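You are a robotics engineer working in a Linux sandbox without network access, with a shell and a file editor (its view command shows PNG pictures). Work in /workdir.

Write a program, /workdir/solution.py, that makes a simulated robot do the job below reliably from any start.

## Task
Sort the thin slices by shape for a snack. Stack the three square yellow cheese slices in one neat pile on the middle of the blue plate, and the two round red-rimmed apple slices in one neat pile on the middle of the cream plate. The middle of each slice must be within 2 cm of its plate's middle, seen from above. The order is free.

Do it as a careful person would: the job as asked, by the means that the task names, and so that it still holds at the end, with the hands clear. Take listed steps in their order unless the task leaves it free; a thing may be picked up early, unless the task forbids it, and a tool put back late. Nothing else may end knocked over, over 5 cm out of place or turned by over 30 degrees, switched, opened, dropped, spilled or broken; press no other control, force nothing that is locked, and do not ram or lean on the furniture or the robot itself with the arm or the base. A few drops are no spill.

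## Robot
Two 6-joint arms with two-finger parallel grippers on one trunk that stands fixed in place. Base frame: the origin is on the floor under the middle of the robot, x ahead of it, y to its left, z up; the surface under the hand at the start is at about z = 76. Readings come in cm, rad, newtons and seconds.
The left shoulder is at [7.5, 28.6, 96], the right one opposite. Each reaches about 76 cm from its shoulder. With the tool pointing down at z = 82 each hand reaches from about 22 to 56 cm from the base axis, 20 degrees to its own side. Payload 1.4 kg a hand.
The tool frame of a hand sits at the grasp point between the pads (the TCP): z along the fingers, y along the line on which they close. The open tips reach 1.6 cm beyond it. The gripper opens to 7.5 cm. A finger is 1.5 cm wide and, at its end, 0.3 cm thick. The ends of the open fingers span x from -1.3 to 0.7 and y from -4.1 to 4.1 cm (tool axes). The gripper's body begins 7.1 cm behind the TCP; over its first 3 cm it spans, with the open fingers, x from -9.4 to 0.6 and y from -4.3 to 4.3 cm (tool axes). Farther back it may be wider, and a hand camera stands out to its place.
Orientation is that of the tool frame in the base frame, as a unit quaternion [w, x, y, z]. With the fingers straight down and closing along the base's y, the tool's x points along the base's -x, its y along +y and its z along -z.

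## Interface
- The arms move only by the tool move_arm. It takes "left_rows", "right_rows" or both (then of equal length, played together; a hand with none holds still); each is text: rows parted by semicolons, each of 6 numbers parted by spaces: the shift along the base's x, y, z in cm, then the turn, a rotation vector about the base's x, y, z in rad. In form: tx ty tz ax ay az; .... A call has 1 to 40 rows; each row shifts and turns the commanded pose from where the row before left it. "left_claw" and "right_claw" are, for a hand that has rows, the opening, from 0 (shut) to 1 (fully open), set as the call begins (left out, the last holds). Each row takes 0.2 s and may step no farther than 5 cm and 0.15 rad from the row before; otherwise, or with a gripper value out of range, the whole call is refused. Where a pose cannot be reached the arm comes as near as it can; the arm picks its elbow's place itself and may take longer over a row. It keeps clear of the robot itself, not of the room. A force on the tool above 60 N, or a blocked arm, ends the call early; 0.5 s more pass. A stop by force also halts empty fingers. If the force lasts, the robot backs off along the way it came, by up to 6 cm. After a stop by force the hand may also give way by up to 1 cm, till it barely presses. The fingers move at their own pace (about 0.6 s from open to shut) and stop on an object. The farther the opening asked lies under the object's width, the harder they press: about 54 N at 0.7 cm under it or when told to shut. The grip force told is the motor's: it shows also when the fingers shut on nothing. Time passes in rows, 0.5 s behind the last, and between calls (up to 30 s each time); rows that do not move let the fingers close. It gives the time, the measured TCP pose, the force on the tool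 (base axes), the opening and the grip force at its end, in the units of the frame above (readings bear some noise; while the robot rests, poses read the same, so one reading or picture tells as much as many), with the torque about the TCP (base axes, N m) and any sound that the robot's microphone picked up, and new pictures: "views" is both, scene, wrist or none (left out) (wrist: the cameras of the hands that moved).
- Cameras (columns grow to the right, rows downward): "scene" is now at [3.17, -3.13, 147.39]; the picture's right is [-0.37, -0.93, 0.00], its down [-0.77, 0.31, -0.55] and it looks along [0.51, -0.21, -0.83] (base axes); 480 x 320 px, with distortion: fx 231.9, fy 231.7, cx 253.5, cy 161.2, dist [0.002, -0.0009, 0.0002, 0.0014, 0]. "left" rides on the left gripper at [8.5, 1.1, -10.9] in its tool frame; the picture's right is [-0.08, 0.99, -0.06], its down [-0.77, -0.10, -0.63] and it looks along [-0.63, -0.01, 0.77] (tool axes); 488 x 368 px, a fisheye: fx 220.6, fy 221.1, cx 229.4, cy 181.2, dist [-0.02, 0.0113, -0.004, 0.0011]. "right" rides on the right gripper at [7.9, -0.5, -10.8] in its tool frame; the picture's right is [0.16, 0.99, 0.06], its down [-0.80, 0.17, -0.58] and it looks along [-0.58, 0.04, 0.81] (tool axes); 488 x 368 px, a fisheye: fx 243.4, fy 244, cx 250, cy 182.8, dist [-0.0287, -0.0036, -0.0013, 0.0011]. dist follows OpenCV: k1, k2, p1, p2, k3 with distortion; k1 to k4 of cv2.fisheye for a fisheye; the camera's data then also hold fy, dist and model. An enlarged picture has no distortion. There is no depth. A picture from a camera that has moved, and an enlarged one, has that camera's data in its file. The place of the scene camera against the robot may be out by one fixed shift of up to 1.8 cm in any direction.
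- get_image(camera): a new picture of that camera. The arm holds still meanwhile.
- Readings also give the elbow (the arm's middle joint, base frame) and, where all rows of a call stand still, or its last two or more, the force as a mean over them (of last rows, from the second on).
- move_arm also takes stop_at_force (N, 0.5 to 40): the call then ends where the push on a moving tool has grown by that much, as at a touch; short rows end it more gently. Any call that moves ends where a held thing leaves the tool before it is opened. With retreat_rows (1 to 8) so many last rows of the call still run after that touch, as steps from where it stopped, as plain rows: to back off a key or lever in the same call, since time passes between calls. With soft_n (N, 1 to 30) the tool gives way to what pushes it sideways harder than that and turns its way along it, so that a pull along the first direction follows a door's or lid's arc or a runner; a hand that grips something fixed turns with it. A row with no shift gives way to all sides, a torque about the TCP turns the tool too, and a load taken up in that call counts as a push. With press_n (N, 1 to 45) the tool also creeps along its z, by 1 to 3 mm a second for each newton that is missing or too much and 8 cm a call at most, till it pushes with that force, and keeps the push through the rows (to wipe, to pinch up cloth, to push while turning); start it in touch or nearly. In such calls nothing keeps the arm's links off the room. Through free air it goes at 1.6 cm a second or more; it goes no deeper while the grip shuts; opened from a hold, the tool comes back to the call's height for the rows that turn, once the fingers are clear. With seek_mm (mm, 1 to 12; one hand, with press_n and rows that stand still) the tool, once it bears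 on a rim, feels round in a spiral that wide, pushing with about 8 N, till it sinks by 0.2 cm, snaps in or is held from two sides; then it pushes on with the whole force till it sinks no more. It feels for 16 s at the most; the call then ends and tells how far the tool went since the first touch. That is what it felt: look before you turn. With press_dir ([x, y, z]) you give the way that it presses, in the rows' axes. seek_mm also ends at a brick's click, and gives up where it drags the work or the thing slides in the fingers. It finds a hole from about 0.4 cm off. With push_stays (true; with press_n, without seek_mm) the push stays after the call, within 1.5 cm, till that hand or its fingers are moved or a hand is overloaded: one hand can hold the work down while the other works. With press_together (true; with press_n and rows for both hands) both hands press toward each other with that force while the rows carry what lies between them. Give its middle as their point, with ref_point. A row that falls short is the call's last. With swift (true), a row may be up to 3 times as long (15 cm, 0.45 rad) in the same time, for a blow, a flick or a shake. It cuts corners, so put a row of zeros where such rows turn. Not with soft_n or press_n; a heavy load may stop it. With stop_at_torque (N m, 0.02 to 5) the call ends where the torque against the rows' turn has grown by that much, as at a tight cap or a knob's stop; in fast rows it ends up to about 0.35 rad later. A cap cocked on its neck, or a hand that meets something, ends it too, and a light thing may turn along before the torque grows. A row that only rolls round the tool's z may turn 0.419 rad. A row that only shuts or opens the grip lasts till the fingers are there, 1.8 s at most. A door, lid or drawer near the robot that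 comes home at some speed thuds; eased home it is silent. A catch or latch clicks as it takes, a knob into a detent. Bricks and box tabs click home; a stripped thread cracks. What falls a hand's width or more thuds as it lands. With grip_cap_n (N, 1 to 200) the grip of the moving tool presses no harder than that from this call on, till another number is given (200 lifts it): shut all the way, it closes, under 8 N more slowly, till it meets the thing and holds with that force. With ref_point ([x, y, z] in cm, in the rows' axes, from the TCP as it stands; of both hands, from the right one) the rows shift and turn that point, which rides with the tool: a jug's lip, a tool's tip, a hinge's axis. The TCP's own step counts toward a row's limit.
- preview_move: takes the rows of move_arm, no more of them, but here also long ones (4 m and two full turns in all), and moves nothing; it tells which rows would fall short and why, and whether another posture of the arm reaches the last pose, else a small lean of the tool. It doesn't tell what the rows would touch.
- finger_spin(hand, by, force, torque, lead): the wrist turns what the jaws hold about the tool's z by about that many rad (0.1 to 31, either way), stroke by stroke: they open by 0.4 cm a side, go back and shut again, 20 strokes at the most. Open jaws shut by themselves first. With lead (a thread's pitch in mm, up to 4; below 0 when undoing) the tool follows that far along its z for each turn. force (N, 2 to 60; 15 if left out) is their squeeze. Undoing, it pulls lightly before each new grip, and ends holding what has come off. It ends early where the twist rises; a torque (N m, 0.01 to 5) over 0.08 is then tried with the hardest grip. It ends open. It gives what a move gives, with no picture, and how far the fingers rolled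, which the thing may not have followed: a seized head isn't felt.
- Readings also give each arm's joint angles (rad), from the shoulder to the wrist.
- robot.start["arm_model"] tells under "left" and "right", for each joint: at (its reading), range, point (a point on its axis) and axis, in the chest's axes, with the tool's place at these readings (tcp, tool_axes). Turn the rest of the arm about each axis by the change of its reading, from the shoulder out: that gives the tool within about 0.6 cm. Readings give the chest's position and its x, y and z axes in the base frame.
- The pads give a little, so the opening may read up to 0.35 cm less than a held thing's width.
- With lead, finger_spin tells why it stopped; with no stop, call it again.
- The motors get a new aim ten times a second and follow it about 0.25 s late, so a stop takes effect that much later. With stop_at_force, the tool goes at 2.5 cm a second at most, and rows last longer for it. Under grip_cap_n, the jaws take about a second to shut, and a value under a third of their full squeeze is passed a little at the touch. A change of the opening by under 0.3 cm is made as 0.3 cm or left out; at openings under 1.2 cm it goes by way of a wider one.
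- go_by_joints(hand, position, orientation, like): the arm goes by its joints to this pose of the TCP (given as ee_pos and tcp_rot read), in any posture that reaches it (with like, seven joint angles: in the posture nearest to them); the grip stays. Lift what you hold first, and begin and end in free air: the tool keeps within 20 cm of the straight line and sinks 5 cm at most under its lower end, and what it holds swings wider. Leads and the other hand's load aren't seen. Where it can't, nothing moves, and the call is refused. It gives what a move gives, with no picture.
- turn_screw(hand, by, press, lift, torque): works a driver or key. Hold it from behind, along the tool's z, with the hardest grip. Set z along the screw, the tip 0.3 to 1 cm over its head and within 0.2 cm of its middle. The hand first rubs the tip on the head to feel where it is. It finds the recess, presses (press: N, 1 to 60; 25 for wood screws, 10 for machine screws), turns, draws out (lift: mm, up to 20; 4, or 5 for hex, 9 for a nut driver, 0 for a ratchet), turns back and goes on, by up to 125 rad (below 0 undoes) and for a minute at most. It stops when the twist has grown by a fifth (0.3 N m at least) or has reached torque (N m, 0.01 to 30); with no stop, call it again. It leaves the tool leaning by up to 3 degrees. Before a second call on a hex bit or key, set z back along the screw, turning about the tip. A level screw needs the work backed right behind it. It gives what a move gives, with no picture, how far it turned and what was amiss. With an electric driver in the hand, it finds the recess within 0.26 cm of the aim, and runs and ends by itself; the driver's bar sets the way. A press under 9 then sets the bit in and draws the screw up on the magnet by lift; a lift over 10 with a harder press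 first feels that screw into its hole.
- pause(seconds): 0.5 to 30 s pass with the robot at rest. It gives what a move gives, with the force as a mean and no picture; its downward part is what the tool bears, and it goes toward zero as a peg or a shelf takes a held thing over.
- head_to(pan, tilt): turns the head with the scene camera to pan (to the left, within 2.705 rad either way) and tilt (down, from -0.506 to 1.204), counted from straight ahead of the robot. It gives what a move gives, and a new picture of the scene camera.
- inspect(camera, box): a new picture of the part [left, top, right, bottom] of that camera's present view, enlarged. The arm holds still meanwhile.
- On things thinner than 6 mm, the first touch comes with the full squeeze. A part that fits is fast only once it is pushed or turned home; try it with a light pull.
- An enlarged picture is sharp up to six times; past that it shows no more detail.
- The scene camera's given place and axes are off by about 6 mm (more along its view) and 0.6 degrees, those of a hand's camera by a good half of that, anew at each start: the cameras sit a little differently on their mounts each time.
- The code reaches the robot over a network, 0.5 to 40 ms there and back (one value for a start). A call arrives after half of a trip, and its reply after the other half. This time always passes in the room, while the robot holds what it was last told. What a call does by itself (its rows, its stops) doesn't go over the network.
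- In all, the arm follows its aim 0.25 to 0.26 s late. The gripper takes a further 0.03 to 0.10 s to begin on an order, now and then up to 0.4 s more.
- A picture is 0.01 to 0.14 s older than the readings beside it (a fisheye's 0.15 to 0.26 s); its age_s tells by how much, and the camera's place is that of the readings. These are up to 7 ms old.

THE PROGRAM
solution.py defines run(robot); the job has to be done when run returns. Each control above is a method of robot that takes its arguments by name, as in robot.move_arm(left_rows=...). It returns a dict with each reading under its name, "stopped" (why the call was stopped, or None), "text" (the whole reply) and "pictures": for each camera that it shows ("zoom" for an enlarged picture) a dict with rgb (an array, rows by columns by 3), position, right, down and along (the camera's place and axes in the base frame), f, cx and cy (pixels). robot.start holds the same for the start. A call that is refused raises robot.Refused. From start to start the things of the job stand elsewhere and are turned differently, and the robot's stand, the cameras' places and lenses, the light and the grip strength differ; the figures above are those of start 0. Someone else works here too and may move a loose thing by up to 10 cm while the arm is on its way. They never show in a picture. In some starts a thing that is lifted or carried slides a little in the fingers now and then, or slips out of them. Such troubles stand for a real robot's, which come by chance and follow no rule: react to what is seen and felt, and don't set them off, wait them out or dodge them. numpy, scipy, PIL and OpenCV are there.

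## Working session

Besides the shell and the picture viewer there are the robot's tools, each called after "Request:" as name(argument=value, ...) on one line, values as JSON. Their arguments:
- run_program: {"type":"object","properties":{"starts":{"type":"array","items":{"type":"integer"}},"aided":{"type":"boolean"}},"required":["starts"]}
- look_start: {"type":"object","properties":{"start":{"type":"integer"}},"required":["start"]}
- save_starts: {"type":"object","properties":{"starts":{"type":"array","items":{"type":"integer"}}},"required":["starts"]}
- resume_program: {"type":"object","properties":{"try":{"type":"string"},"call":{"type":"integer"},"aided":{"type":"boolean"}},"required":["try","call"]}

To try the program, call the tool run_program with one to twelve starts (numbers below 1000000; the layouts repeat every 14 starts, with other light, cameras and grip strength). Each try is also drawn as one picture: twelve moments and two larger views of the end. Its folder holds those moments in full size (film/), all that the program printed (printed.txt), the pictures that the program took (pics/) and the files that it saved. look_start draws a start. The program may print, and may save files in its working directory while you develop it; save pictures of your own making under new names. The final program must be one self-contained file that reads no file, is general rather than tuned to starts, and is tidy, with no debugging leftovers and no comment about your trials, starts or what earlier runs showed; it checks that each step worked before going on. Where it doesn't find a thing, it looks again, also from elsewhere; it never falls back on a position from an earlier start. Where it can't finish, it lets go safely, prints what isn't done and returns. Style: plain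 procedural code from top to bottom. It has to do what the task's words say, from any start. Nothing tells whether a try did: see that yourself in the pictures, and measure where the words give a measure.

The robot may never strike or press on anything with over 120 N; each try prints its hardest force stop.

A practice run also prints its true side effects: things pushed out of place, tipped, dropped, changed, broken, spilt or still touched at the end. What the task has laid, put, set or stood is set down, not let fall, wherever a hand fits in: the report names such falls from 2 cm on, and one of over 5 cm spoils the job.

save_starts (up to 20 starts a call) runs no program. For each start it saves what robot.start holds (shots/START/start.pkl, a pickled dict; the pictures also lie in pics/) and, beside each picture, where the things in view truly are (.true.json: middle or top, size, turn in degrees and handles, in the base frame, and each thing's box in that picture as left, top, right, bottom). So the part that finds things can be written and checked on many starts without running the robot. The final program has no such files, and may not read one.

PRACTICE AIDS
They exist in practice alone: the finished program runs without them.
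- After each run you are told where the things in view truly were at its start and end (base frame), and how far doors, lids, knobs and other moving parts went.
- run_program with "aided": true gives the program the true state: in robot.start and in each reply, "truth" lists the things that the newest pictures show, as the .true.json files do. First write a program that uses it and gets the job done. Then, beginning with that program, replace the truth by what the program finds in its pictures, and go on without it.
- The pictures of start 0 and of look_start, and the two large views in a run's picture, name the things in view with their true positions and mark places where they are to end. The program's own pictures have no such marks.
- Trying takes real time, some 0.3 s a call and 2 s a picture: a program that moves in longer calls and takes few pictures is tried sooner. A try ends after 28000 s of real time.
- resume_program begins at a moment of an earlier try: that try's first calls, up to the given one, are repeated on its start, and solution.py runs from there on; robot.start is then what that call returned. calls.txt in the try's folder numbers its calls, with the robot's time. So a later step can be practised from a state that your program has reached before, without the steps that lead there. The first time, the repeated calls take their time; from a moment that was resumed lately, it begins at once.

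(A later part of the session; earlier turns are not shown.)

```bash
cd /workdir && cat src/e_plan.py src/f_job.py; cat dev.py; cat summ.sh; cat calls.py; ls runs
```

```text
# ---------------------------------------------------------------- planning

def strain(arm, pose):
    """How awkward a pose is, by the elbow's and wrist's angles and the deck's nearness; inf out of reach."""
    pos, rot = as_read(arm, pose)
    gap = np.linalg.norm(np.maximum((pos + BULK @ pose[1].T)[:, ::2] - DECK, 0), axis=1).min()
    wrist = pos + rot @ [-4.4, 0, -16.65] - arm["chest"] - [6, 30 * SIDE[arm["hand"]], 0]
    plane = turn(np.arctan2(wrist[1], wrist[0]) * UP)
    wrist, rot = wrist @ plane, plane.T @ rot
    lean = np.arctan2(rot[0, 2], -rot[2, 2])
    ahead, above = wrist[0] - 2 - 7.4 * np.sin(lean), wrist[2] + 7.4 * np.cos(lean)
    bend = 2 * np.arccos(min(np.hypot(ahead, above) / 51.6, 1))
    droop = np.pi / 2 + np.arctan2(above, ahead) - bend / 2 - lean
    front = np.array([np.cos(lean), 0, np.sin(lean)])
    roll = np.arctan2(front @ rot[:, 1], -front @ rot[:, 0])
    if not 0.35 < bend < 2.5 or droop > 1.7 or abs(roll) > 1.8 or gap < 1.5:
        return np.inf
    return (0.6 / bend) ** 2 + (roll / 1.2) ** 4 + (bend / 2.2) ** 8 + 10 * max(droop - 1.55, 0) + (3 / gap) ** 3


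def room(things, points, slope):
    """How far the lowest point is above the things; beside a thing its top falls off at this slope."""
    least = np.inf
    for thing in things:
        local = (points - thing["pos"]) @ thing["rot"]
        radius = np.hypot(local[:, 0], local[:, 1])
        if thing["kind"] == "cheese":
            beside = np.linalg.norm(np.maximum(np.abs(local[:, :2]) - CHEESE_HALF, 0), axis=1)
        else:
            beside = np.maximum(radius - (APPLE_RADIUS if thing["kind"] == "apple" else PLATE_RADIUS), 0)
        top = 0 if thing["kind"] in SLICES else np.interp(radius, *PLATE_PROFILE) - HEIGHT[thing["kind"]]
        least = min(least, np.min(local[:, 2] - top + slope * beside))
    return least


def crowding(things, pose):
    """How near the open gripper and its camera come to these things; inf where they would touch."""
    points = pose[0] + np.vstack([finger_outline(OPEN)[0], BULK[2:], LENS]) @ pose[1].T
    points[-5:, 2] -= [0.5, 0.5, 0.5, 0.5, 2.4]
    near = [thing for thing in things if apart(thing["pos"], pose[0]) < 26]
    if room(near, points, 4.0) < -0.15:
        return np.inf
    return 8 * max(0.15 - room(near, points, 0.6), 0)


def setbacks(arm, pose):
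    """The cost of a pose like those at which this arm has failed before."""
    return sum(3 for pos, rot in arm["failed"] if apart(pos, pose[0]) < 5 and np.trace(rot.T @ pose[1]) > 2.9)


def grasp_pose(thing, heading, pitch):
    """The tool's pose that takes a slice by its edges; for cheese, by the sides nearest the heading."""
    angle = heading - yaw_of(thing["rot"])
    if thing["kind"] == "cheese":
        angle = np.round(angle / (np.pi / 2)) * np.pi / 2
    frame = thing["rot"] @ turn(angle * UP)
    rot = tool_axes(0, pitch)
    shift = [0.75 * pitch, 0, TIP_GAP - HEIGHT[thing["kind"]]] - rot @ TIPS.mean(axis=0)
    return thing["pos"] + frame @ (shift + np.ptp(TIPS @ rot[2]) / 2 * UP), frame @ rot


def put_pose(held, top, yaw):
    """The tool's pose that lays the held slice flat, turned by yaw, the middle of its top at top."""
    rot = turn(yaw * UP) @ held["rot"].T
    return top - rot @ held["pos"], rot


def best_put(arm, start, held, top, pile_yaw, things):
    """The least cost and its yaw of laying the held slice there, cheese square with its pile."""
    options = [(np.inf, 0.0)]
    for step in range(24):
        yaw = (pile_yaw or 0.0) + step * np.pi / 12
        askew = 0 if pile_yaw is None or step % 12 == 0 else 1.2 if step % 6 == 0 else 8
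        pose = put_pose(held, top, yaw)
        cost = askew + setbacks(arm, pose) + 0.1 * abs(heading_of(pose[1]) - heading_of(start[1]))
        options.append((cost + max(strain(arm, pose), strain(arm, raised(pose, 3.5))), yaw))
    others = [thing for thing in things if apart(thing["pos"], top) > PILE_RADIUS]
    for cost, yaw in sorted(options):
        if cost < np.inf and crowding(others, put_pose(held, top, yaw)) < np.inf:
            return cost, yaw
    return np.inf, 0.0


def ways(arms, things, thing, top, pile_yaw):
    """Each arm's best way, at each lean of the tool, to take a slice and lay it at top."""
    others = [other for other in things if other is not thing]
    step = np.pi / 2 if thing["kind"] == "cheese" else np.pi / 12
    found = []
    for arm in arms:
        for pitch in np.radians(np.arange(-35, 41, 5)):
            grasps = []
            for heading in yaw_of(thing["rot"]) + np.arange(0, 6.2, step):
                pose = grasp_pose(thing, heading, pitch)
                cost = max(strain(arm, pose), strain(arm, raised(pose, HOVER)))
                if cost < np.inf:
                    grasps.append((cost + crowding(others, pose) + setbacks(arm, pose), heading, pose))
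            for cost, heading, pose in sorted(grasps, key=lambda grasp: grasp[0])[:2]:
                held = in_hand(pose, thing)
                put_cost, yaw = best_put(arm, pose, held, top, pile_yaw, others)
                cost += put_cost + 4 * pitch ** 2 + (pitch / 0.62) ** 8
                if cost < np.inf:
                    found.append({"cost": cost, "arm": arm, "thing": thing, "heading": heading, "pitch": pitch,
                                  "grasp": pose, "put": put_pose(held, top, yaw)})
    return found


def plate_for(kind, things):
    return next((thing for thing in things if thing["kind"] == PLATE_FOR[kind]), None)


def lying_on(plate, things):
    return [thing for thing in things if thing["kind"] in SLICES and plate_under(thing, [plate])]


def free_spot(job, things, kind):
    """A clear place on the table, among where things have lain, that both hands reach well."""
    hull = cv2.convexHull(np.float32(job["table"]))
    spots = []
    for x, y in np.mgrid[-12:13:2, -20:21:2].reshape(2, -1).T + MIDDLE[:2]:
        if cv2.pointPolygonTest(hull, (x, y), True) > 3:
            top = np.array([x, y, HEIGHT[kind]])
            spots.append((apart(top, MIDDLE) + 10 * max(2 - clearance(things, top), 0), top))
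    return min(spots, key=lambda spot: spot[0])[1]


def clearance(things, top):
    """The gap between the things and the open fingers round a slice at this place."""
    return min([apart(top, thing["pos"]) - 4.3 - (3.9 if thing["kind"] in SLICES else PLATE_RADIUS)
                for thing in things], default=np.inf)


def next_place(job, things, kind):
    """Where the top of a kind's next slice belongs, and the yaw of the cheese under it."""
    plate = plate_for(kind, things)
    height = PLATE_FLOOR + (job["count"][kind] + 1) * HEIGHT[kind] - HEIGHT[plate["kind"]]
    return plate["pos"] + height * UP, job["yaw"][kind] if kind == "cheese" and job["count"][kind] else None


def is_piled(job, kind):
    return job["count"][kind] >= SLICES[kind] and kind not in job["untidy"] | job["unsure"]


def loose_slices(job, things):
    """The slices that still have to be moved: all but the top of a tidy pile on their own plate."""
    slices = [thing for thing in things if thing["kind"] in SLICES and not is_piled(job, thing["kind"])]
    return [thing for thing in slices if thing["kind"] in job["untidy"]
            or apart(thing["pos"], plate_for(thing["kind"], things)["pos"]) > PILE_RADIUS]


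def plan(job, things, choices, arms):
    """The best move of one of these slices: onto its pile, or first to a clear spot on the table."""
    loose = loose_slices(job, things)
    moves = []
    for thing in choices:
        kind, others = thing["kind"], [other for other in things if other is not thing]
        if any(other["kind"] in SLICES and apart(other["pos"], thing["pos"]) < 5
               and other["pos"][2] > thing["pos"][2] + 0.3 for other in others):
            continue
        blocked = lying_on(plate_for(kind, things), loose)
        in_the_way = plate_under(thing, things) is not None
        place, spot = next_place(job, others, kind), free_spot(job, others, kind)
        found = [] if blocked else [dict(way, spot=None) for way in ways(arms, things, thing, *place)]
        if in_the_way or (not blocked and apart(spot, thing["pos"]) > 5):
            there = dict(thing, pos=spot, rot=turn(0.3 * UP))
            onward = min([way["cost"] for way in ways(job["arms"], others, there, *place)], default=np.inf)
            onward = min(onward, 20) if in_the_way else onward
            found += [dict(way, spot=spot, cost=way["cost"] + onward + 2)
                      for way in ways(arms, things, thing, spot, None) if onward < np.inf]
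        moves += [dict(move, cost=move["cost"] - 30 * in_the_way) for move in found]
    for move in sorted(moves, key=lambda move: move["cost"])[:40]:
        grasp, put = move["grasp"], move["put"]
        if reachable(move["arm"], [raised(grasp, HOVER), grasp, raised(grasp, CARRY), raised(put, 3.5), put]):
            return move
    return None


def viewpoint(arms, point):
    """The arm and the pose in which fingertips are most easily held at this point, or None."""
    options = []
    for arm in arms:
        for heading, pitch in np.radians(np.mgrid[-75:76:15, -15:36:5].reshape(2, -1).T):
            rot = tool_axes(heading, pitch)
            pose = point - rot @ TIPS[0], rot
            options.append((strain(arm, raised(pose, 3.5)) + setbacks(arm, pose) + 4 * pitch ** 2, arm, pose))
    for cost, arm, pose in sorted(options, key=lambda option: option[0])[:20]:
        if cost < np.inf and reachable(arm, [raised(pose, 3.5), pose]):
            return arm, pose
    return None


# ---------------------------------------------------------------- moving a slice

def found_again(things, old, within):
    """The freshly seen thing of this kind nearest to where it was."""
    near = [thing for thing in things
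            if thing["fresh"] and thing["kind"] == old["kind"] and apart(thing["pos"], old["pos"]) < within]
    return min(near, key=lambda thing: apart(thing["pos"], old["pos"]), default=None)


def holding(arm):
    return arm["held"] is not None and 4.4 < arm["width"] < 6.9


def approach(job, things, move):
    """Hover over the slice and plan anew from what the hand sees, till that plan is the one at hand."""
    arm = move["arm"]
    for _ in range(3):
        hover = raised(move["grasp"], HOVER)
        if not glide(arm, hover):
            break
        things = look(arm, things)
        choices = [thing for thing in loose_slices(job, things)
                   if thing["fresh"] and apart(thing["pos"], move["thing"]["pos"]) < 5.5]
        move = plan(job, things, choices, [arm])
        if move is None:
            break
        if apart(move["grasp"][0], hover[0]) < 4 and np.trace(move["grasp"][1].T @ hover[1]) > 2.85:
            return things, move
    return things, None


def pick(things, move):
    """Lower the open fingers round the slice, looking at each step, and lift it.

    Returns the other things, or None if that fails.
    """
    arm, thing, grasp = move["arm"], move["thing"], move["grasp"]
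    if not glide(arm, raised(grasp, 3.0), 1.5):
        return None
    for height in (1.5, 0.0):
        for _ in range(4):
            if height == 0 and not settle(arm, raised(grasp, min(0.8, (tool_pose(arm)[0] - grasp[0])[2])), 1.3):
                return None
            if not settle(arm, raised(grasp, height)):
                return None
            things = look(arm, things)
            thing = found_again(things, thing, 1.5)
            if thing is None:
                return None
            grasp = grasp_pose(thing, move["heading"], move["pitch"])
            if is_at(arm, raised(grasp, height), 1.6):
                break
        if not is_at(arm, raised(grasp, height), 3.0):
            return None
    arm["held"] = in_hand(tool_pose(arm), thing)
    arm["held"]["pos"][1] = 0
    set_fingers(arm, 0.0, grip_cap_n=GRIP_N[thing["kind"]])
    if not holding(arm):
        return None
    things = look(arm, [other for other in things if other is not thing])
    return things if rise(arm, CARRY + TIP_GAP) and holding(arm) else None


def yaw_under(arm, top, yaw):
    """The yaw of the cheese under this place, from the part of it that the held slice leaves in view."""
    fits = [measure(arm["camera"], "cheese", top - HEIGHT["cheese"] * UP, turn((yaw + by) * UP), 0.005, 0.1)
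            for by in (0, -0.2, 0.2)]
    fits = [fit for fit in fits if fit["seen"] > 0.25 and fit["support"] > 0.75 and apart(fit["pos"], top) < 1.5]
    return yaw_of(max(fits, key=lambda fit: fit["merit"])["rot"]) if fits else yaw


def carry(job, arm, things, spot):
    """Bring the held slice over its pile, or over a spot on the table, as the hand now sees it.

    Returns the things and the place and yaw to lay it at, or no place if it can't be laid there.
    """
    kind = arm["held"]["kind"]
    top, pile_yaw = next_place(job, things, kind) if spot is None else (spot, None)
    sure = False
    for _ in range(5):
        cost, yaw = best_put(arm, tool_pose(arm), arm["held"], top, pile_yaw, things)
        if cost == np.inf:
            break
        over = put_pose(arm["held"], top * [1, 1, 0] + (CARRY + HEIGHT[kind]) * UP, yaw)
        miss = difference(over, tool_pose(arm))
        if sure and np.linalg.norm(miss[:3]) < 3.5 and np.linalg.norm(miss[3:]) < 0.3:
            return things, (top, yaw)
        if not (glide(arm, over, 2.5) and holding(arm)):
            break
        things = look(arm, things)
        if spot is None:
            top, sure = next_place(job, things, kind)[0], plate_for(kind, things)["fresh"]
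            pile_yaw = None if pile_yaw is None else yaw_under(arm, top, pile_yaw)
        else:
            top, sure = top if clearance(things, top) > 0.3 else free_spot(job, things, kind), True
    return things, None


def lay_down(arm, things, top, yaw):
    """Lower the held slice to this place, following the plate if it is on one. None if that fails."""
    plate = plate_under({"pos": top}, things)
    pose = put_pose(arm["held"], top, yaw)
    if not glide(arm, raised(pose, (tool_pose(arm)[0] - pose[0])[2]), 1.5):
        return None
    for _ in range(3):
        if not (settle(arm, raised(pose, 1.3)) and holding(arm)):
            return None
        things = look(arm, things)
        seen = plate and found_again(things, plate, 15)
        if seen:
            if apart(seen["pos"], plate["pos"]) > 1.5:
                return None
            top, plate = top + seen["pos"] - plate["pos"], seen
        pose = put_pose(arm["held"], top, yaw)
        if is_at(arm, raised(pose, 1.3), 2.0):
            break
    return things if settle(arm, raised(pose, PUT_GAP)) else None


def let_go(arm):
    set_fingers(arm, 1.0)
    arm["held"] = None
    rise(arm, HOVER)


def is_tidy(thing, plate):
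    return (PLATE_FOR[thing["kind"]] == plate["kind"] and apart(thing["pos"], plate["pos"]) < TIDY
            and thing["rot"][2, 2] > np.cos(1.5 * FLAT))


def put(job, arm, things, spot):
    """Lay the held slice where it is meant to go, or failing that on the table; tells if it is there."""
    kind, meant = arm["held"]["kind"], spot
    for attempt in range(5):
        things, place = carry(job, arm, things, spot)
        around = place and lay_down(arm, things, *place)
        if around is not None:
            laid = in_world(tool_pose(arm), arm["held"])
            let_go(arm)
            things = look(arm, [laid] + around)
            laid, plate = found_again(things, laid, 3.0), plate_for(kind, things)
            if spot is None:
                job["count"][kind], job["yaw"][kind] = job["count"][kind] + 1, place[1]
                if not (laid and plate["fresh"] and is_tidy(laid, plate)):
                    job["unsure"].add(kind)
            return laid is not None and spot is meant
        if not holding(arm):
            break
        rise(arm, CARRY + TIP_GAP)
        if place is None or attempt > 1:
            spot = free_spot(job, things, kind)
    return False


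def give_back(arm, things):
    """Let go of what the hand may hold, just above whatever lies under it."""
    if holding(arm):
        held = in_world(tool_pose(arm), arm["held"])
        underside = held["pos"] + (outline(held["kind"])[0] - HEIGHT[held["kind"]] * UP) @ held["rot"].T
        others = [thing for thing in things if apart(thing["pos"], held["pos"]) > 0.5 or thing["kind"] not in SLICES]
        gap = min(underside[:, 2].min(), room(others, underside, 4.0))
        settle(arm, raised(tool_pose(arm), -max(gap - 0.3, 0)), 2.0)
    if arm["held"]:
        let_go(arm)


def make_move(job, things, move):
    """Take one slice to its place, noting what fails, and leave the hand empty and parked."""
    arm = move["arm"]
    things, closer = approach(job, things, move)
    others = closer and pick(things, closer)
    move = closer or move
    plate = plate_under(move["thing"], things)
    job["unsure"] |= {kind for kind in SLICES if plate and PLATE_FOR[kind] == plate["kind"]}
    if others is None:
        arm["failed"].append(move["grasp"])
    elif not put(job, arm, others, move["spot"]) and arm["held"] is None:
        arm["failed"].append(move["put"])
    give_back(arm, things)
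    park(arm)


# ---------------------------------------------------------------- the job

def inspect_pile(job, things, kind):
    """Look closely at a plate with an empty hand: count its pile by height and see if it is tidy."""
    view = viewpoint(job["arms"], plate_for(kind, things)["pos"] * [1, 1, 0] + (PILE_TOP + 3) * UP)
    if view is None:
        return things
    (arm, pose), expected = view, job["count"][kind]
    for height in (3.5, 0.0):
        glide(arm, raised(pose, height))
        things = look(arm, things)
        plate = plate_for(kind, things)
        if not plate["fresh"]:
            continue
        pile = [thing for thing in things
                if thing["fresh"] and thing["kind"] == kind and apart(thing["pos"], plate["pos"]) < PILE_RADIUS]
        job["count"][kind] = 0
        job["unsure"].discard(kind)
        job["untidy"].discard(kind)
        for top in sorted(pile, key=lambda thing: thing["pos"][2]):
            layers = (top["pos"][2] - plate["pos"][2] + HEIGHT[plate["kind"]] - PLATE_FLOOR) / HEIGHT[kind]
            job["count"][kind], job["yaw"][kind] = int(np.clip(layers + 0.4, 1, SLICES[kind])), yaw_of(top["rot"])
            if not is_tidy(top, plate):
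                job["untidy"].add(kind)
        if job["count"][kind] == expected and kind not in job["untidy"]:
            break
    park(arm)
    return things


def search(job, things):
    """Add what the hands' cameras find from several places over the table."""
    for x, y in HAND_VIEWS:
        view = viewpoint(job["arms"], np.array([x, y, HOVER + 2]))
        if view:
            glide(*view)
            things = look(view[0], things)
            park(view[0])
    return things


def doubts(job, things):
    """The kinds whose plate isn't found, or whose slices aren't where they were left or don't add up."""
    kinds = set(job["unsure"])
    for kind, total in SLICES.items():
        plate = plate_for(kind, things)
        gaps = [apart(thing["pos"], plate["pos"]) for thing in things if plate and thing["kind"] == kind]
        piled = sum(gap < 1.5 for gap in gaps)
        if piled != min(job["count"][kind], 1) or job["count"][kind] + len(gaps) - piled != total \
                or any(1.5 <= gap < PILE_RADIUS for gap in gaps):
            kinds.add(kind)
    return kinds


def take_stock(robot, job):
    """Find the plates and slices, looking harder while in doubt. None if a plate isn't found."""
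    things = survey(robot, job["arms"], [], HEAD_VIEWS[:1])
    if doubts(job, things):
        things = survey(robot, job["arms"], things, HEAD_VIEWS[1:])
    if not all(plate_for(kind, things) for kind in SLICES):
        things = search(job, things)
    if not all(plate_for(kind, things) for kind in SLICES):
        return None
    job["unsure"] = doubts(job, things)
    for kind in sorted(job["unsure"]):
        things = inspect_pile(job, things, kind)
    if not loose_slices(job, things) and not all(is_piled(job, kind) for kind in SLICES):
        things = search(job, things)
    for thing in things:
        job["table"] += list((thing["pos"] + outline(thing["kind"])[0][::8] @ thing["rot"].T)[:, :2])
    return things


def run(robot):
    arms = [new_arm(robot, hand) for hand in SIDE]
    job = {"arms": arms, "count": dict.fromkeys(SLICES, 0), "yaw": {}, "untidy": set(), "unsure": set(), "table": []}
    things, stuck = [], 0
    try:
        for arm in arms:
            calibrate(arm, robot.start["pictures"][arm["hand"]])
            park(arm)
        for moves in range(MOST_MOVES + 1):
            things = take_stock(robot, job)
            if moves == MOST_MOVES or stuck == 3 or all(is_piled(job, kind) for kind in SLICES):
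                break
            move = things and plan(job, things, loose_slices(job, things), arms)
            stuck = 0 if move else stuck + 1
            if move:
                make_move(job, things, move)
    except robot.Refused as refusal:
        print("Stopped, a call was refused:", refusal)
        for arm in arms:
            arm["aim"] = arm["read"]
            give_back(arm, things or [])
            park(arm)
    for kind, total in SLICES.items():
        if is_piled(job, kind):
            print(f"Done: {total} {kind} slices are piled on the {PLATE_FOR[kind]} plate.")
        else:
            print(f"Not done: no tidy pile of {total} {kind} slices was seen on the {PLATE_FOR[kind]} plate "
                  f"({job['count'][kind]} counted there).")

import pickle as _pk, time as _tm, copy as _cp, traceback as _tb
np.set_printoptions(precision=2,suppress=True,linewidth=220)
_LOG=[]; _LOOKS=[]; _T=[0]
class _Log:
    def __init__(s,r): s.r=r; s.start=r.start; s.Refused=r.Refused; _LOG.append(('start',{},r.start))
    def __getattr__(s,n):
        def f(**k):
            o=getattr(s.r,n)(**k); _LOG.append((n,k,o)); _T[0]=o.get('time_s',_T[0])
            if o.get('stopped') or (n=='move_arm' and 'out of reach' in o['text']) or 'sound' in o['text'].lower(): print('   !!',len(_LOG)-1,n,o.get('stopped'),' | '.join(l for l in o['text'].split('\n') if not l.startswith(('left_','right_','chest','head','truth')))[:400])
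            if n=='preview_move' and 'every row' not in o['text']: print('   preview',o['text'][:400].replace('\n',' | '))
            return o
        return f
def _fmt(t):
    return '%s(%.1f,%.1f,%.2f y%.0f t%.0f s%.2f v%.1f r%.0f)'%(t['kind'][:2],*t['pos'],np.degrees(yaw_of(t['rot']))%180 if t['kind']=='cheese' else 0,np.degrees(np.arccos(min(1,t['rot'][2,2]))),t.get('support',0),t.get('seen',0),t.get('range',0))
def _state(arm): return _cp.deepcopy({k:v for k,v in arm.items() if k not in('robot','camera')})
_look=look
def look(arm,known):
    before=_state(arm); t0=_tm.time(); o=_look(arm,known); n=len(_LOG)-1
    _LOOKS.append(dict(n=n,before=before,after=_state(arm),known=_cp.deepcopy(known),out=_cp.deepcopy(o)))
    p,R=tool_pose(arm); h=arm['held']
    print(' look',n,'%.0fs'%_T[0],arm['hand'][0],'tip',np.r_[(p+R@TIPS[0])[:2],tip_height((p,R))],'hd %.0f pt %.0f'%(np.degrees(heading_of(R)),np.degrees(np.arctan2(-R[2,0],-R[2,2]))),'off %.2f'%arm['offset'][2],'skew',np.degrees(turn_vector(arm['skew']))[:2],'w %.2f %.1fN'%(arm['width'],_LOG[-1][2][arm['hand']+'_finger_force']),
          ('held',h['pos'],np.degrees((R@h.get('shown',h)['rot'][:,2])@turn(heading_of(R)*UP))[:2]) if h else '')
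    print('      ',' '.join(_fmt(t) for t in o if t['fresh']))
    return o
_survey=survey
def survey(*a):
    o=_survey(*a); print('SURVEY',len(_LOG)-1,' '.join(_fmt(t) for t in o)); return o
_plan=plan
def plan(*a):
    t0=_tm.process_time(); m=_plan(*a)
    print('PLAN %.1fs'%(_tm.process_time()-t0),m and (m['arm']['hand'],_fmt(m['thing']),'cost %.1f hd %.0f pitch %.0f puthd %.0f'%(m['cost'],np.degrees(heading_of(m['grasp'][1])),np.degrees(m['pitch']),np.degrees(heading_of(m['put'][1]))),m['spot'])); return m
_sf=set_fingers
def set_fingers(arm,o,**k):
    _sf(arm,o,**k); print(' fingers',len(_LOG)-1,o,'->',arm['width'],_LOG[-1][2][arm['hand']+'_finger_force'])
_ip=inspect_pile
def inspect_pile(job,things,kind):
    print('INSPECT',kind); o=_ip(job,things,kind); pl=plate_for(kind,o); print(' pile',kind,job['count'],job['untidy'],job['unsure'],[t['pos']-pl['pos']+[0,0,1.83] for t in lying_on(pl,o)]); return o
_it=is_tidy
def is_tidy(t,pl):
    o=_it(t,pl); print(' TIDY',o,t['kind'],t['pos']-pl['pos']+[0,0,1.83],'yaw %.0f'%(np.degrees(yaw_of(t['rot']))%180)); return o
_yu=yaw_under
def yaw_under(arm,top,yaw):
    o=_yu(arm,top,yaw); print(' yaw_under %.1f -> %.1f'%(np.degrees(yaw),np.degrees(o))); return o
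_st=settle
def settle(arm,pose,slack=1.0):
    n=len(_LOG); o=_st(arm,pose,slack)
    if len(_LOG)-n>4 or not o: print('   settle',n,len(_LOG)-n,o,difference(pose,tool_pose(arm))*np.repeat([1,57],3),[_LOG[i][2][arm['hand']+'_ft_force'][2] for i in range(n,len(_LOG))])
    return o
for _n in ('approach','pick','carry','lay_down','put','search'):
    def _w(f,n):
        def g(*a):
            o=f(*a); bad=(o is None) or (o is False) or (isinstance(o,tuple) and o[1] is None)
            if bad or n=='search': print('FAIL' if bad else 'DID',n,len(_LOG)-1)
            return o
        return g
    globals()[_n]=_w(globals()[_n],_n)
def _dump():
    import zlib
    b=zlib.compress(_pk.dumps((_LOG,_LOOKS)),1); n=30000000
    for i in range(0,len(b),n): open('log%d.z'%(i//n),'wb').write(b[i:i+n])
_run=run
def run(robot):
    L=_Log(robot)
    try: _run(L)
    except Exception: print(_tb.format_exc()); print('CRASH')
    finally: print('END calls',len(_LOG),'time',_T[0]); print(' '*3000); _dump()
#!/bin/bash
for d in "$@"; do echo "=== $d"; grep -E "^PLAN|FAIL|DID|!!|INSPECT| pile|TIDY|fingers [0-9]+ 0|settle|Done|Not done|END|CRASH|Error|yaw_under" $d/printed.txt | cut -c1-${W:-170}; done
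import sys,pickle,glob,numpy as np
from rp import *
LOG,LK=load(sys.argv[1])
aim={h:np.array(LOG[0][2][h+'_ee_pos'],float) for h in ('left','right')}
for i,(n,k,o) in enumerate(LOG):
    hs=[h for h in aim if h+'_rows' in k and n=='move_arm']
    for h in hs:
        R=np.array([[float(v) for v in r.split()] for r in k[h+'_rows'].split(';')]); aim[h]=aim[h]+R[:,:3].sum(0)
        if o['stopped'] or 'out of reach' in o['text']: aim[h]=np.array(o[h+'_ee_pos'],float)
        if int(sys.argv[2])<=i<=int(sys.argv[3]):
            extra=[l for l in o['text'].split('\n') if not l.startswith(('left_','right_','chest','head','truth','time','left joints','right joints'))]
            print(i,'%.1f'%o['time_s'],h[0],len(R),R.sum(0)[:3],'pos',np.array(o[h+'_ee_pos']),'aim-pos',aim[h]-o[h+'_ee_pos'],'F',o[h+'_ft_force'],'w',o[h+'_width'],o[h+'_finger_force'],{a:b for a,b in k.items() if 'rows' not in a} or '',str(extra)[:200] if extra else '')
002_start0
003_start3
007_start1
007_start6
008_start1
008_start6
008_start9
009_start0
010_start1
010_start2
010_start3
010_start4
011_start0
011_start1
012_start6
013_start10
013_start12
013_start2
013_start6
014_start12
015_start12
016_start3
016_start4
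016_start5
016_start7
017_start4
017_start7
018_start11
018_start12
018_start13
018_start6
018_start8
018_start9
```

```bash
cd /workdir && ./summ.sh runs/018_start9 runs/018_start11; cat rp.py why.py
```

```text
=== runs/018_start9
PLAN 1.7s ('left', 'ch(32.5,27.7,0.80 y169 t0 s1.00 v1.0 r79)', 'cost 1.5 hd -11 pitch 10 puthd -15', None)
PLAN 0.2s ('left', 'ch(33.6,26.7,0.99 y165 t0 s0.95 v1.0 r21)', 'cost 1.7 hd -15 pitch 10 puthd -15', None)
 fingers 18 0.0 -> 5.14 3.3
   !! 22 move_arm stopped in row 4 (left hand): the held thing left the tool; the commanded pose is now the measured one time_s: 37.4 | left joints allow a turn about the
FAIL pick 22
PLAN 1.7s ('right', 'ap(32.7,-0.6,0.90 y0 t0 s1.00 v1.0 r75)', 'cost 1.7 hd 60 pitch 25 puthd 45', None)
PLAN 0.1s ('right', 'ap(33.7,-0.8,0.79 y0 t0 s0.98 v1.0 r20)', 'cost 1.7 hd 60 pitch 25 puthd 30', None)
 fingers 44 0.0 -> 5.99 4.6
   settle 52 7 True [-0.04  0.01  0.2   0.04  0.06 -0.08] [1.2, 0.8, 1.3, -0.6, -0.8, -0.6, -1.4]
 TIDY True apple [-0.   -0.11  1.32] yaw 0
PLAN 1.5s ('right', 'ap(27.9,16.8,0.90 y0 t0 s1.00 v1.0 r75)', 'cost 1.8 hd 75 pitch 25 puthd 45', None)
PLAN 0.4s ('right', 'ap(28.5,17.0,0.95 y0 t0 s1.00 v1.0 r20)', 'cost 1.7 hd 75 pitch 25 puthd 45', None)
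 fingers 94 0.0 -> 6.07 3.7
 TIDY True apple [0.48 0.12 2.24] yaw 150
PLAN 0.9s ('left', 'ch(32.2,27.7,0.80 y168 t0 s1.00 v1.0 r79)', 'cost 2.9 hd -12 pitch -10 puthd -90', None)
PLAN 0.3s ('left', 'ch(33.2,26.6,0.82 y164 t0 s0.94 v1.0 r21)', 'cost 3.1 hd -16 pitch -10 puthd 75', None)
 fingers 137 0.0 -> 5.18 3.6
   !! 142 move_arm stopped in row 12 (left hand): the held thing left the tool; the commanded pose is now the measured one time_s: 212.4 | left joints allow a turn about 
FAIL carry 142
FAIL put 142
PLAN 0.9s ('left', 'ch(23.8,4.5,0.80 y7 t0 s1.00 v1.0 r72)', 'cost 3.6 hd -83 pitch 0 puthd -90', None)
PLAN 0.2s ('left', 'ch(24.7,2.7,0.82 y2 t0 s0.98 v1.0 r21)', 'cost 1.7 hd -88 pitch 15 puthd -30', None)
 fingers 175 0.0 -> 0.0 0.1
FAIL pick 175
PLAN 0.9s ('right', 'ch(39.9,-20.3,0.80 y52 t0 s1.00 v1.0 r81)', 'cost 3.6 hd 52 pitch 5 puthd 60', array([34. ,  0. ,  0.8]))
PLAN 0.3s ('right', 'ch(40.7,-21.2,0.62 y53 t0 s0.98 v1.0 r21)', 'cost 3.6 hd 53 pitch 5 puthd 60', array([34. ,  0. ,  0.8]))
 fingers 198 0.0 -> 5.14 5.0
   !! 202 move_arm stopped in row 5 (right hand): the held thing left the tool; the commanded pose is now the measured one time_s: 297.0 | right joints allow a turn about
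FAIL pick 202
PLAN 0.9s ('left', 'ch(23.8,4.5,0.80 y7 t0 s1.00 v1.0 r72)', 'cost 4.0 hd 7 pitch -15 puthd -105', None)
PLAN 0.2s ('left', 'ch(24.1,2.5,0.80 y3 t0 s1.00 v1.0 r22)', 'cost 3.8 hd -87 pitch -10 puthd -105', None)
PLAN 0.2s ('left', 'ch(24.7,2.2,0.79 y2 t0 s0.98 v1.0 r21)', 'cost 3.6 hd -88 pitch -10 puthd -105', None)
 fingers 236 0.0 -> 5.74 6.8
 TIDY True cheese [0.06 0.43 1.67] yaw 165
PLAN 0.6s ('right', 'ch(39.5,-20.4,0.80 y51 t0 s1.00 v1.0 r81)', 'cost 4.7 hd -39 pitch 0 puthd 15', array([34. ,  0. ,  0.8]))
PLAN 0.3s ('right', 'ch(40.2,-21.4,0.80 y53 t0 s1.00 v1.0 r22)', 'cost 4.6 hd -37 pitch 0 puthd 15', array([34. ,  0. ,  0.8]))
 fingers 273 0.0 -> 5.74 8.5
PLAN 0.4s ('left', 'ch(33.1,0.5,0.80 y103 t0 s1.00 v1.0 r75)', 'cost 1.0 hd -77 pitch 15 puthd -15', None)
PLAN 0.1s ('left', 'ch(33.8,-1.4,0.72 y99 t0 s1.00 v1.0 r21)', 'cost 1.0 hd -81 pitch 15 puthd -15', None)
 fingers 311 0.0 -> 5.14 2.5
 yaw_under 345.0 -> -14.4
 TIDY True cheese [-0.65  0.23  2.77] yaw 165
PLAN 0.3s ('left', 'ch(40.5,24.7,0.80 y20 t0 s1.00 v1.0 r83)', 'cost 9.0 hd 20 pitch 20 puthd -14', None)
PLAN 0.3s ('left', 'ch(41.3,23.8,0.97 y17 t0 s1.00 v1.0 r20)', 'cost 7.2 hd 17 pitch 20 puthd -14', None)
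 fingers 358 0.0 -> 5.14 4.3
 yaw_under 165.6 -> 165.5
   settle 366 5 True [ 0.17  0.03  0.12 -0.11 -0.32  0.03] [1.1, -0.4, -1.7, 0.1, -2.6]
 TIDY True cheese [ 0.03 -0.04  3.12] yaw 164
Done: 3 cheese slices are piled on the blue plate.
Done: 2 apple slices are piled on the cream plate.
END calls 386 time 559.6
=== runs/018_start11
PLAN 2.5s ('right', 'ap(39.5,-6.3,0.90 y0 t0 s1.00 v1.0 r78)', 'cost 1.2 hd 15 pitch 20 puthd 15', None)
PLAN 0.6s ('right', 'ap(40.2,-5.8,0.78 y0 t0 s1.00 v1.0 r21)', 'cost 1.2 hd 15 pitch 20 puthd 15', None)
 fingers 20 0.0 -> 6.05 6.6
 TIDY True apple [ 0.02 -0.04  1.29] yaw 0
PLAN 1.7s ('right', 'ap(41.4,11.7,0.90 y0 t0 s0.98 v1.0 r79)', 'cost 1.6 hd 45 pitch 25 puthd 45', None)
PLAN 0.4s ('right', 'ap(41.5,12.5,0.92 y0 t0 s1.00 v1.0 r20)', 'cost 1.7 hd 45 pitch 25 puthd 30', None)
 fingers 59 0.0 -> 6.29 1.4
FAIL carry 63
FAIL put 80
PLAN 0.8s ('right', 'ap(35.6,-2.5,0.90 y0 t0 s1.00 v1.0 r76)', 'cost 1.3 hd 45 pitch 20 puthd -0', None)
PLAN 0.2s ('right', 'ap(36.0,-1.8,0.91 y0 t0 s1.00 v1.0 r21)', 'cost 1.4 hd 45 pitch 20 puthd -0', None)
 fingers 98 0.0 -> 6.24 2.6
 TIDY True apple [ 0.05 -0.09  2.2 ] yaw 135
PLAN 1.0s ('left', 'ch(41.5,22.0,0.80 y152 t0 s1.00 v1.0 r81)', 'cost 1.7 hd -28 pitch 20 puthd -30', None)
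PLAN 0.3s ('left', 'ch(42.5,21.7,0.61 y154 t0 s0.84 v1.0 r21)', 'cost 1.9 hd -26 pitch 25 puthd -15', None)
 fingers 133 0.0 -> 5.13 7.6
 TIDY True cheese [ 0.08 -0.03  1.26] yaw 165
PLAN 0.8s ('left', 'ch(33.4,7.9,0.80 y61 t0 s1.00 v1.0 r75)', 'cost 3.0 hd -29 pitch 20 puthd -15', None)
PLAN 0.3s ('left', 'ch(34.1,7.4,0.71 y62 t0 s1.00 v1.0 r21)', 'cost 3.0 hd -28 pitch 20 puthd -15', None)
 fingers 173 0.0 -> 5.75 3.2
 yaw_under 165.0 -> 165.7
 TIDY True cheese [0.02 0.09 2.12] yaw 76
PLAN 0.3s ('right', 'ch(38.8,-17.4,0.80 y83 t0 s0.98 v1.0 r80)', 'cost 4.4 hd -7 pitch 5 puthd 30', array([34. ,  2. ,  0.8]))
PLAN 0.3s ('right', 'ch(39.7,-17.2,0.78 y84 t0 s1.00 v1.0 r22)', 'cost 4.4 hd -6 pitch 5 puthd 30', array([34. ,  2. ,  0.8]))
 fingers 213 0.0 -> 5.75 3.3
   settle 225 7 True [-0.12 -0.06 -0.14 -0.1   0.01  0.09] [1.9, 1.9, 2.6, 3.1, 4.2, 4.1, 5.2]
PLAN 0.1s ('left', 'ch(33.8,1.4,0.80 y119 t0 s0.88 v1.0 r75)', 'cost 2.9 hd -61 pitch 20 puthd -14', None)
PLAN 0.1s ('left', 'ch(34.7,0.6,0.72 y120 t0 s0.92 v1.0 r21)', 'cost 2.9 hd -60 pitch 25 puthd -14', None)
 fingers 258 0.0 -> 5.13 5.4
 yaw_under 435.7 -> 75.0
 TIDY True cheese [-0.24  0.02  2.77] yaw 75
INSPECT cheese
 TIDY True cheese [-0.6   0.13  3.05] yaw 75
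 pile cheese {'cheese': 3, 'apple': 2} set() set() [array([-0.6 ,  0.13,  3.05])]
Done: 3 cheese slices are piled on the blue plate.
Done: 2 apple slices are piled on the cream plate.
END calls 296 time 461.7
from lib import *
import copy,sys
def load(run):
    import zlib
    d=(glob.glob(f'/workdir/runs/{run}')+sorted(glob.glob(f'/workdir/runs/{run}*')))[0]; z=sorted(glob.glob(d+'/log*.z'),key=lambda f:(len(f),f))
    return pickle.loads(zlib.decompress(b''.join(open(f,'rb').read() for f in z))) if z else pickle.load(open(d+'/log.pkl','rb'))
def replay(LOG,L):
    reply=LOG[L['n']][2]
    class R:
        def move_arm(s,**k): return reply
        def get_image(s,**k): return reply
    arm=copy.deepcopy(L['before']); arm['robot']=R()
    out=look(arm,copy.deepcopy(L['known']))
    return arm,out,hand_camera(arm,reply['pictures'][arm['hand']])
def pic(LOG,L,redo=False,k=2,crop=None):
    if redo: arm,out,cam=replay(LOG,L)
    else: arm,out=L['after'],L['out']; cam=hand_camera(arm,LOG[L['n']][2]['pictures'][arm['hand']])
    im=cv2.resize(np.clip(cam['rgb'][:,:,::-1]*(200/np.percentile(cam['rgb'],99)),0,255).astype(np.uint8),None,fx=k,fy=k,interpolation=cv2.INTER_CUBIC)
    draw(cam,[t for t in out if t['fresh']],k,(0,255,0),im); 
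    p,R=tool_pose(arm); h=arm['held']
    if h: draw(cam,[dict(kind=h['kind'],pos=p+R@h['pos'],rot=R@h['rot'])],k,(255,0,255),im)
    if crop: im=im[crop[1]*k:crop[3]*k,crop[0]*k:crop[2]*k].copy()
    cv2.putText(im,str(L['n']),(5,25),0,.8,(255,255,255),2)
    return im
def sheet(ims,c=2,name='o.png'):
    ims=ims+[ims[0]*0]*(-len(ims)%c); cv2.imwrite(name,np.vstack([np.hstack(ims[i:i+c]) for i in range(0,len(ims),c)]))
if __name__=='__main__':
    LOG,LK=load(sys.argv[1]); ns=[int(a) for a in sys.argv[2:] if a.isdigit()]
    sheet([pic(LOG,L,'redo' in sys.argv,2,None if 'full' in sys.argv else (70,20,430,290)) for L in LK if L['n'] in ns],2 if 'full' in sys.argv or len(ns)<5 else 3)
from rp import *
import lib
G=lib.__dict__
old=G['looks_right']
def lr(cam,thing):
    o=old(cam,thing); kind=thing['kind']
    if thing['support']>.55 and thing['seen']>.3:
        arms = outline(kind)[0] @ thing["rot"].T
        pixels = project(cam, thing["pos"] + arms[:, None] * np.c_[[0.5, 0.75, 0.85, 1.0, 1.04, 1.08, 1.15]])
        rings = np.log(sample(cam["image"], pixels) + 10)[in_view(cam, pixels).all(axis=1)]
        if len(rings)<4: return o
        inside = np.median(rings[:, 2], axis=0); contrast = inside - np.median(rings[:, 6], axis=0)
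        yellow = (inside[0] + inside[1]) / 2 - inside[2]
        red_rim = np.median((rings[:, 3:6, 0] - rings[:, 3:6, 1]).max(axis=1)) - (inside[0] - inside[1])
        ev=np.percentile(np.ptp(rings[:, :2] - inside, axis=2), 70)
        print('   ',o,kind,thing['pos'],'up %.2f sup %.2f seen %.2f rng %.0f yel %.2f red %.2f even %.2f'%(thing['rot'][2,2],thing['support'],thing['seen'],thing['range'],yellow,red_rim,ev),contrast,np.exp(inside).round())
    return o
G['looks_right']=lr
LOG,LK=load(sys.argv[1])
for L in LK:
    if str(L['n']) in sys.argv[2:]:
        print(L['n']); replay(LOG,L)
```

```bash
cd /workdir && grep -nE -A1 "look (1[5-9][0-9]) " runs/018_start9/printed.txt | cut -c1-260; python3 calls.py 018_start9 165 180; echo; grep -nE -A1 "look (5[0-9]|6[0-9]|7[0-9]) " runs/018_start11/printed.txt | cut -c1-260; python3 calls.py 018_start11 56 66
```

```text
89: look 158 231s l tip [23.78  5.42  7.09] hd -82 pt 1 off -76.62 skew [-1.42 -2.18] w 7.47 0.0N 
90-       ch(24.7,2.7,0.82 y2 t0 s0.98 v1.0 r21)
--
92: look 163 237s l tip [24.48  3.17  0.94] hd -88 pt 18 off -77.29 skew [-4.73 -0.43] w 7.47 0.0N 
93-       ch(24.5,3.4,0.80 y3 t0 s1.00 v1.0 r14)
94: look 166 241s l tip [24.45  3.85  1.4 ] hd -87 pt 16 off -77.51 skew [-5.36 -0.2 ] w 7.47 0.0N 
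95-       ch(24.4,3.4,0.92 y3 t0 s0.95 v1.0 r15)
96: look 168 243s l tip [24.37  3.78  1.7 ] hd -87 pt 16 off -77.62 skew [-5.82 -0.12] w 7.47 0.0N 
97-       ch(24.3,3.4,0.93 y3 t0 s0.97 v1.0 r15)
98: look 173 249s l tip [24.28  3.9   0.36] hd -87 pt 15 off -77.55 skew [-5.95  0.06] w 7.47 0.1N 
99-       ch(24.3,3.5,0.77 y3 t0 s1.00 v1.0 r14)
--
105: look 186 275s r tip [ 39.37 -20.83   7.2 ] hd 51 pt 6 off -76.82 skew [2.78 1.09] w 7.47 0.0N 
106-       cr(52.7,-2.9,1.83 y0 t0 s1.00 v0.5 r37) ch(24.0,2.2,0.80 y9 t0 s0.97 v1.0 r35) ch(40.7,-21.2,0.62 y53 t0 s0.98 v1.0 r21) ap(53.4,-2.4,2.00 y0 t0 s0.97 v1.0 r36)
--
108: look 191 281s r tip [ 40.41 -21.63   1.67] hd 53 pt 6 off -76.69 skew [2.86 0.54] w 7.47 0.0N 
109-       ch(40.5,-21.4,0.67 y53 t0 s1.00 v1.0 r16) ch(24.4,1.9,0.80 y100 t0 s0.88 v1.0 r35)
110: look 196 286s r tip [ 40.23 -21.75   0.2 ] hd 53 pt 5 off -76.58 skew [3.07 0.64] w 7.47 0.1N 
111-       ch(40.5,-21.4,0.74 y53 t0 s0.97 v1.0 r15)
--
113: look 199 290s r tip [ 40.22 -21.77  -0.02] hd 53 pt 5 off -76.58 skew [3.07 0.64] w 5.14 5.1N ('held', array([0.16, 0.  , 1.17]), array([-0.52, -0.13]))
114-       
165 240.2 l 2 [-0.1  -0.01  0.19] pos [24.47  3.65 80.7 ] aim-pos [ 0.13 -0.51  0.57] F [0.8, -0.2, -1.4] w 7.47 0.0  
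166 240.9 l 1 [0. 0. 0.] pos [24.47  3.65 80.7 ] aim-pos [ 0.13 -0.51  0.57] F [1.0, 0.6, -2.2] w 7.47 0.0 {'views': 'wrist'} 
167 242.4 l 2 [-0.08 -0.03  0.35] pos [24.38  3.58 81.11] aim-pos [ 0.14 -0.46  0.51] F [0.8, 0.1, -2.6] w 7.47 0.0  
168 243.1 l 1 [0. 0. 0.] pos [24.38  3.58 81.11] aim-pos [ 0.14 -0.46  0.51] F [0.6, 0.2, -2.3] w 7.47 0.0 {'views': 'wrist'} 
169 244.9 l 4 [-0.06  0.06 -0.92] pos [24.47  3.35 80.97] aim-pos [-0.01 -0.17 -0.28] F [-0.1, 1.0, 1.8] w 7.47 0.0  
170 246.0 l 3 [-0.3   0.47 -0.5 ] pos [24.36  3.68 80.53] aim-pos [-0.2  -0.03 -0.34] F [0.3, 0.1, 1.9] w 7.47 0.1  
171 247.2 l 3 [-0.08 -0.04 -0.65] pos [24.28  3.62 79.88] aim-pos [-0.2  -0.01 -0.34] F [1.3, 0.4, 1.8] w 7.47 0.0  
172 248.1 l 2 [ 0.12  0.06 -0.11] pos [24.3   3.67 79.7 ] aim-pos [-0.1   0.   -0.27] F [0.3, 0.5, 1.9] w 7.47 0.1  
173 248.8 l 1 [0. 0. 0.] pos [24.3   3.67 79.7 ] aim-pos [-0.1   0.   -0.27] F [-0.5, -0.5, 1.2] w 7.47 0.1 {'views': 'wrist'} 
174 254.5 l 1 [0. 0. 0.] pos [24.23  3.89 79.43] aim-pos [-0.03 -0.22 -0.  ] F [-1.2, 2.5, 0.5] w 0.0 0.1 {'left_claw': 0.0, 'grip_cap_n': 5} 
175 255.2 l 1 [0. 0. 0.] pos [24.23  3.89 79.43] aim-pos [-0.03 -0.22 -0.  ] F [-3.1, 1.9, 0.6] w 0.0 0.1  
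176 256.3 l 1 [0. 0. 0.] pos [24.2   3.85 79.44] aim-pos [-0.   -0.18 -0.01] F [0.4, 0.2, 0.6] w 7.51 0.1 {'left_claw': 1.0} 
177 257.0 l 1 [0. 0. 0.] pos [24.2   3.85 79.44] aim-pos [-0.   -0.18 -0.01] F [0.3, 0.2, 0.0] w 7.51 0.1  
178 258.7 l 6 [ 0.18 -0.27  1.59] pos [24.26  3.93 80.42] aim-pos [ 0.11 -0.53  0.6 ] F [-0.2, -0.5, -2.7] w 7.51 0.1  
179 259.6 l 2 [-0.07 -0.01  0.34] pos [24.24  3.84 80.77] aim-pos [ 0.06 -0.45  0.59] F [1.1, -0.7, -2.2] w 7.51 0.1  
180 261.7 l 8 [-0.09  0.2   5.15] pos [24.19  4.09 85.93] aim-pos [ 0.03 -0.5   0.58] F [0.1, -0.5, -3.7] w 7.51 0.1  

26: look 53 89s r tip [41.36 12.26  1.91] hd 45 pt 25 off -76.97 skew [-3.49  0.08] w 7.45 0.2N 
27-       ap(41.6,12.6,0.95 y0 t0 s1.00 v1.0 r16) ch(33.5,8.5,0.80 y62 t0 s0.95 v0.6 r11) cr(57.0,13.7,1.76 y0 t0 s1.00 v0.7 r28)
28: look 57 94s r tip [41.44 12.43  0.16] hd 45 pt 25 off -77.05 skew [-3.45  0.04] w 7.45 0.0N 
29-       ap(41.7,12.4,0.96 y0 t0 s1.00 v1.0 r15) ch(33.7,8.4,0.80 y62 t0 s0.93 v0.7 r10) cr(57.1,13.5,1.77 y0 t0 s0.96 v0.7 r27)
--
31: look 60 98s r tip [41.35 12.41  0.07] hd 45 pt 25 off -77.03 skew [-3.38 -0.07] w 6.29 2.1N ('held', array([0.19, 0.  , 1.02]), array([-0.83,  0.26]))
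32-       ch(33.7,8.3,0.80 y62 t0 s0.93 v0.7 r10) cr(57.2,13.5,1.81 y0 t0 s0.97 v0.7 r27)
--
34: look 67 109s r tip [35.74 -2.02  3.91] hd 45 pt 24 off -77.18 skew [-2.82  0.09] w 6.29 1.3N ('held', array([0.19, 0.  , 1.02]), array([-0.23, -0.05]))
35-       cr(54.3,-9.1,1.83 y0 t0 s1.00 v0.7 r29) ch(33.5,8.3,0.80 y63 t0 s1.00 v0.7 r24) ap(52.7,-9.2,2.00 y0 t0 s1.00 v1.0 r30)
36: look 72 115s r tip [35.86 -2.12  1.41] hd 45 pt 25 off -77.16 skew [-2.81  0.02] w 6.29 1.6N ('held', array([0.19, 0.  , 1.02]), array([-1.09,  0.26]))
37-       cr(54.0,-9.1,1.81 y0 t0 s1.00 v0.5 r28) ap(51.9,-9.4,2.00 y0 t0 s1.00 v1.0 r29)
56 93.4 r 2 [-0.11 -0.13 -0.36] pos [41.35 12.38 79.03] aim-pos [-0.29 -0.38 -0.65] F [2.2, 2.4, 1.5] w 7.45 0.1  
57 94.1 r 1 [0. 0. 0.] pos [41.37 12.36 79.01] aim-pos [-0.31 -0.36 -0.63] F [1.4, -0.6, 1.3] w 7.45 0.0 {'views': 'wrist'} 
58 96.3 r 1 [0. 0. 0.] pos [41.28 12.34 78.9 ] aim-pos [-0.22 -0.34 -0.52] F [-1.0, -2.1, 1.6] w 6.29 1.4 {'right_claw': 0.0, 'grip_cap_n': 2} 
59 97.0 r 1 [0. 0. 0.] pos [41.28 12.34 78.9 ] aim-pos [-0.22 -0.34 -0.52] F [-2.0, -3.4, 1.5] w 6.29 1.4  
60 97.8 r 1 [0. 0. 0.] pos [41.28 12.34 78.9 ] aim-pos [-0.22 -0.34 -0.52] F [-2.4, -2.9, 1.5] w 6.29 2.1 {'views': 'wrist'} 
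61 100.3 r 7 [0.28 0.33 2.26] pos [41.25 12.22 79.53] aim-pos [0.09 0.11 1.11] F [-3.0, -4.0, -1.2] w 6.29 0.8  
62 101.4 r 3 [0.04 0.05 0.58] pos [41.33 12.36 80.09] aim-pos [0.05 0.02 1.13] F [4.2, 5.1, -1.5] w 6.29 1.6  
63 102.8 r 4 [-0.16 -0.22  2.15] pos [41.07 12.1  81.9 ] aim-pos [0.14 0.06 1.47] F [2.4, 2.8, -1.6] w 6.29 1.3  
64 104.1 r 4 [0.04 0.04 1.12] pos [41.12 12.09 82.95] aim-pos [0.13 0.11 1.54] F [-0.2, 0.3, -2.2] w 6.29 1.8  
65 105.2 r 3 [-0.21 -0.24 -0.84] pos [41.12 12.1  82.91] aim-pos [-0.08 -0.14  0.74] F [4.1, 3.4, 0.5] w 6.29 1.0  
66 108.3 r 13 [ -5.26 -14.28  -0.09] pos [35.69 -2.08 82.89] aim-pos [ 0.09 -0.25  0.67] F [1.5, 3.4, -0.7] w 6.29 1.5  
```

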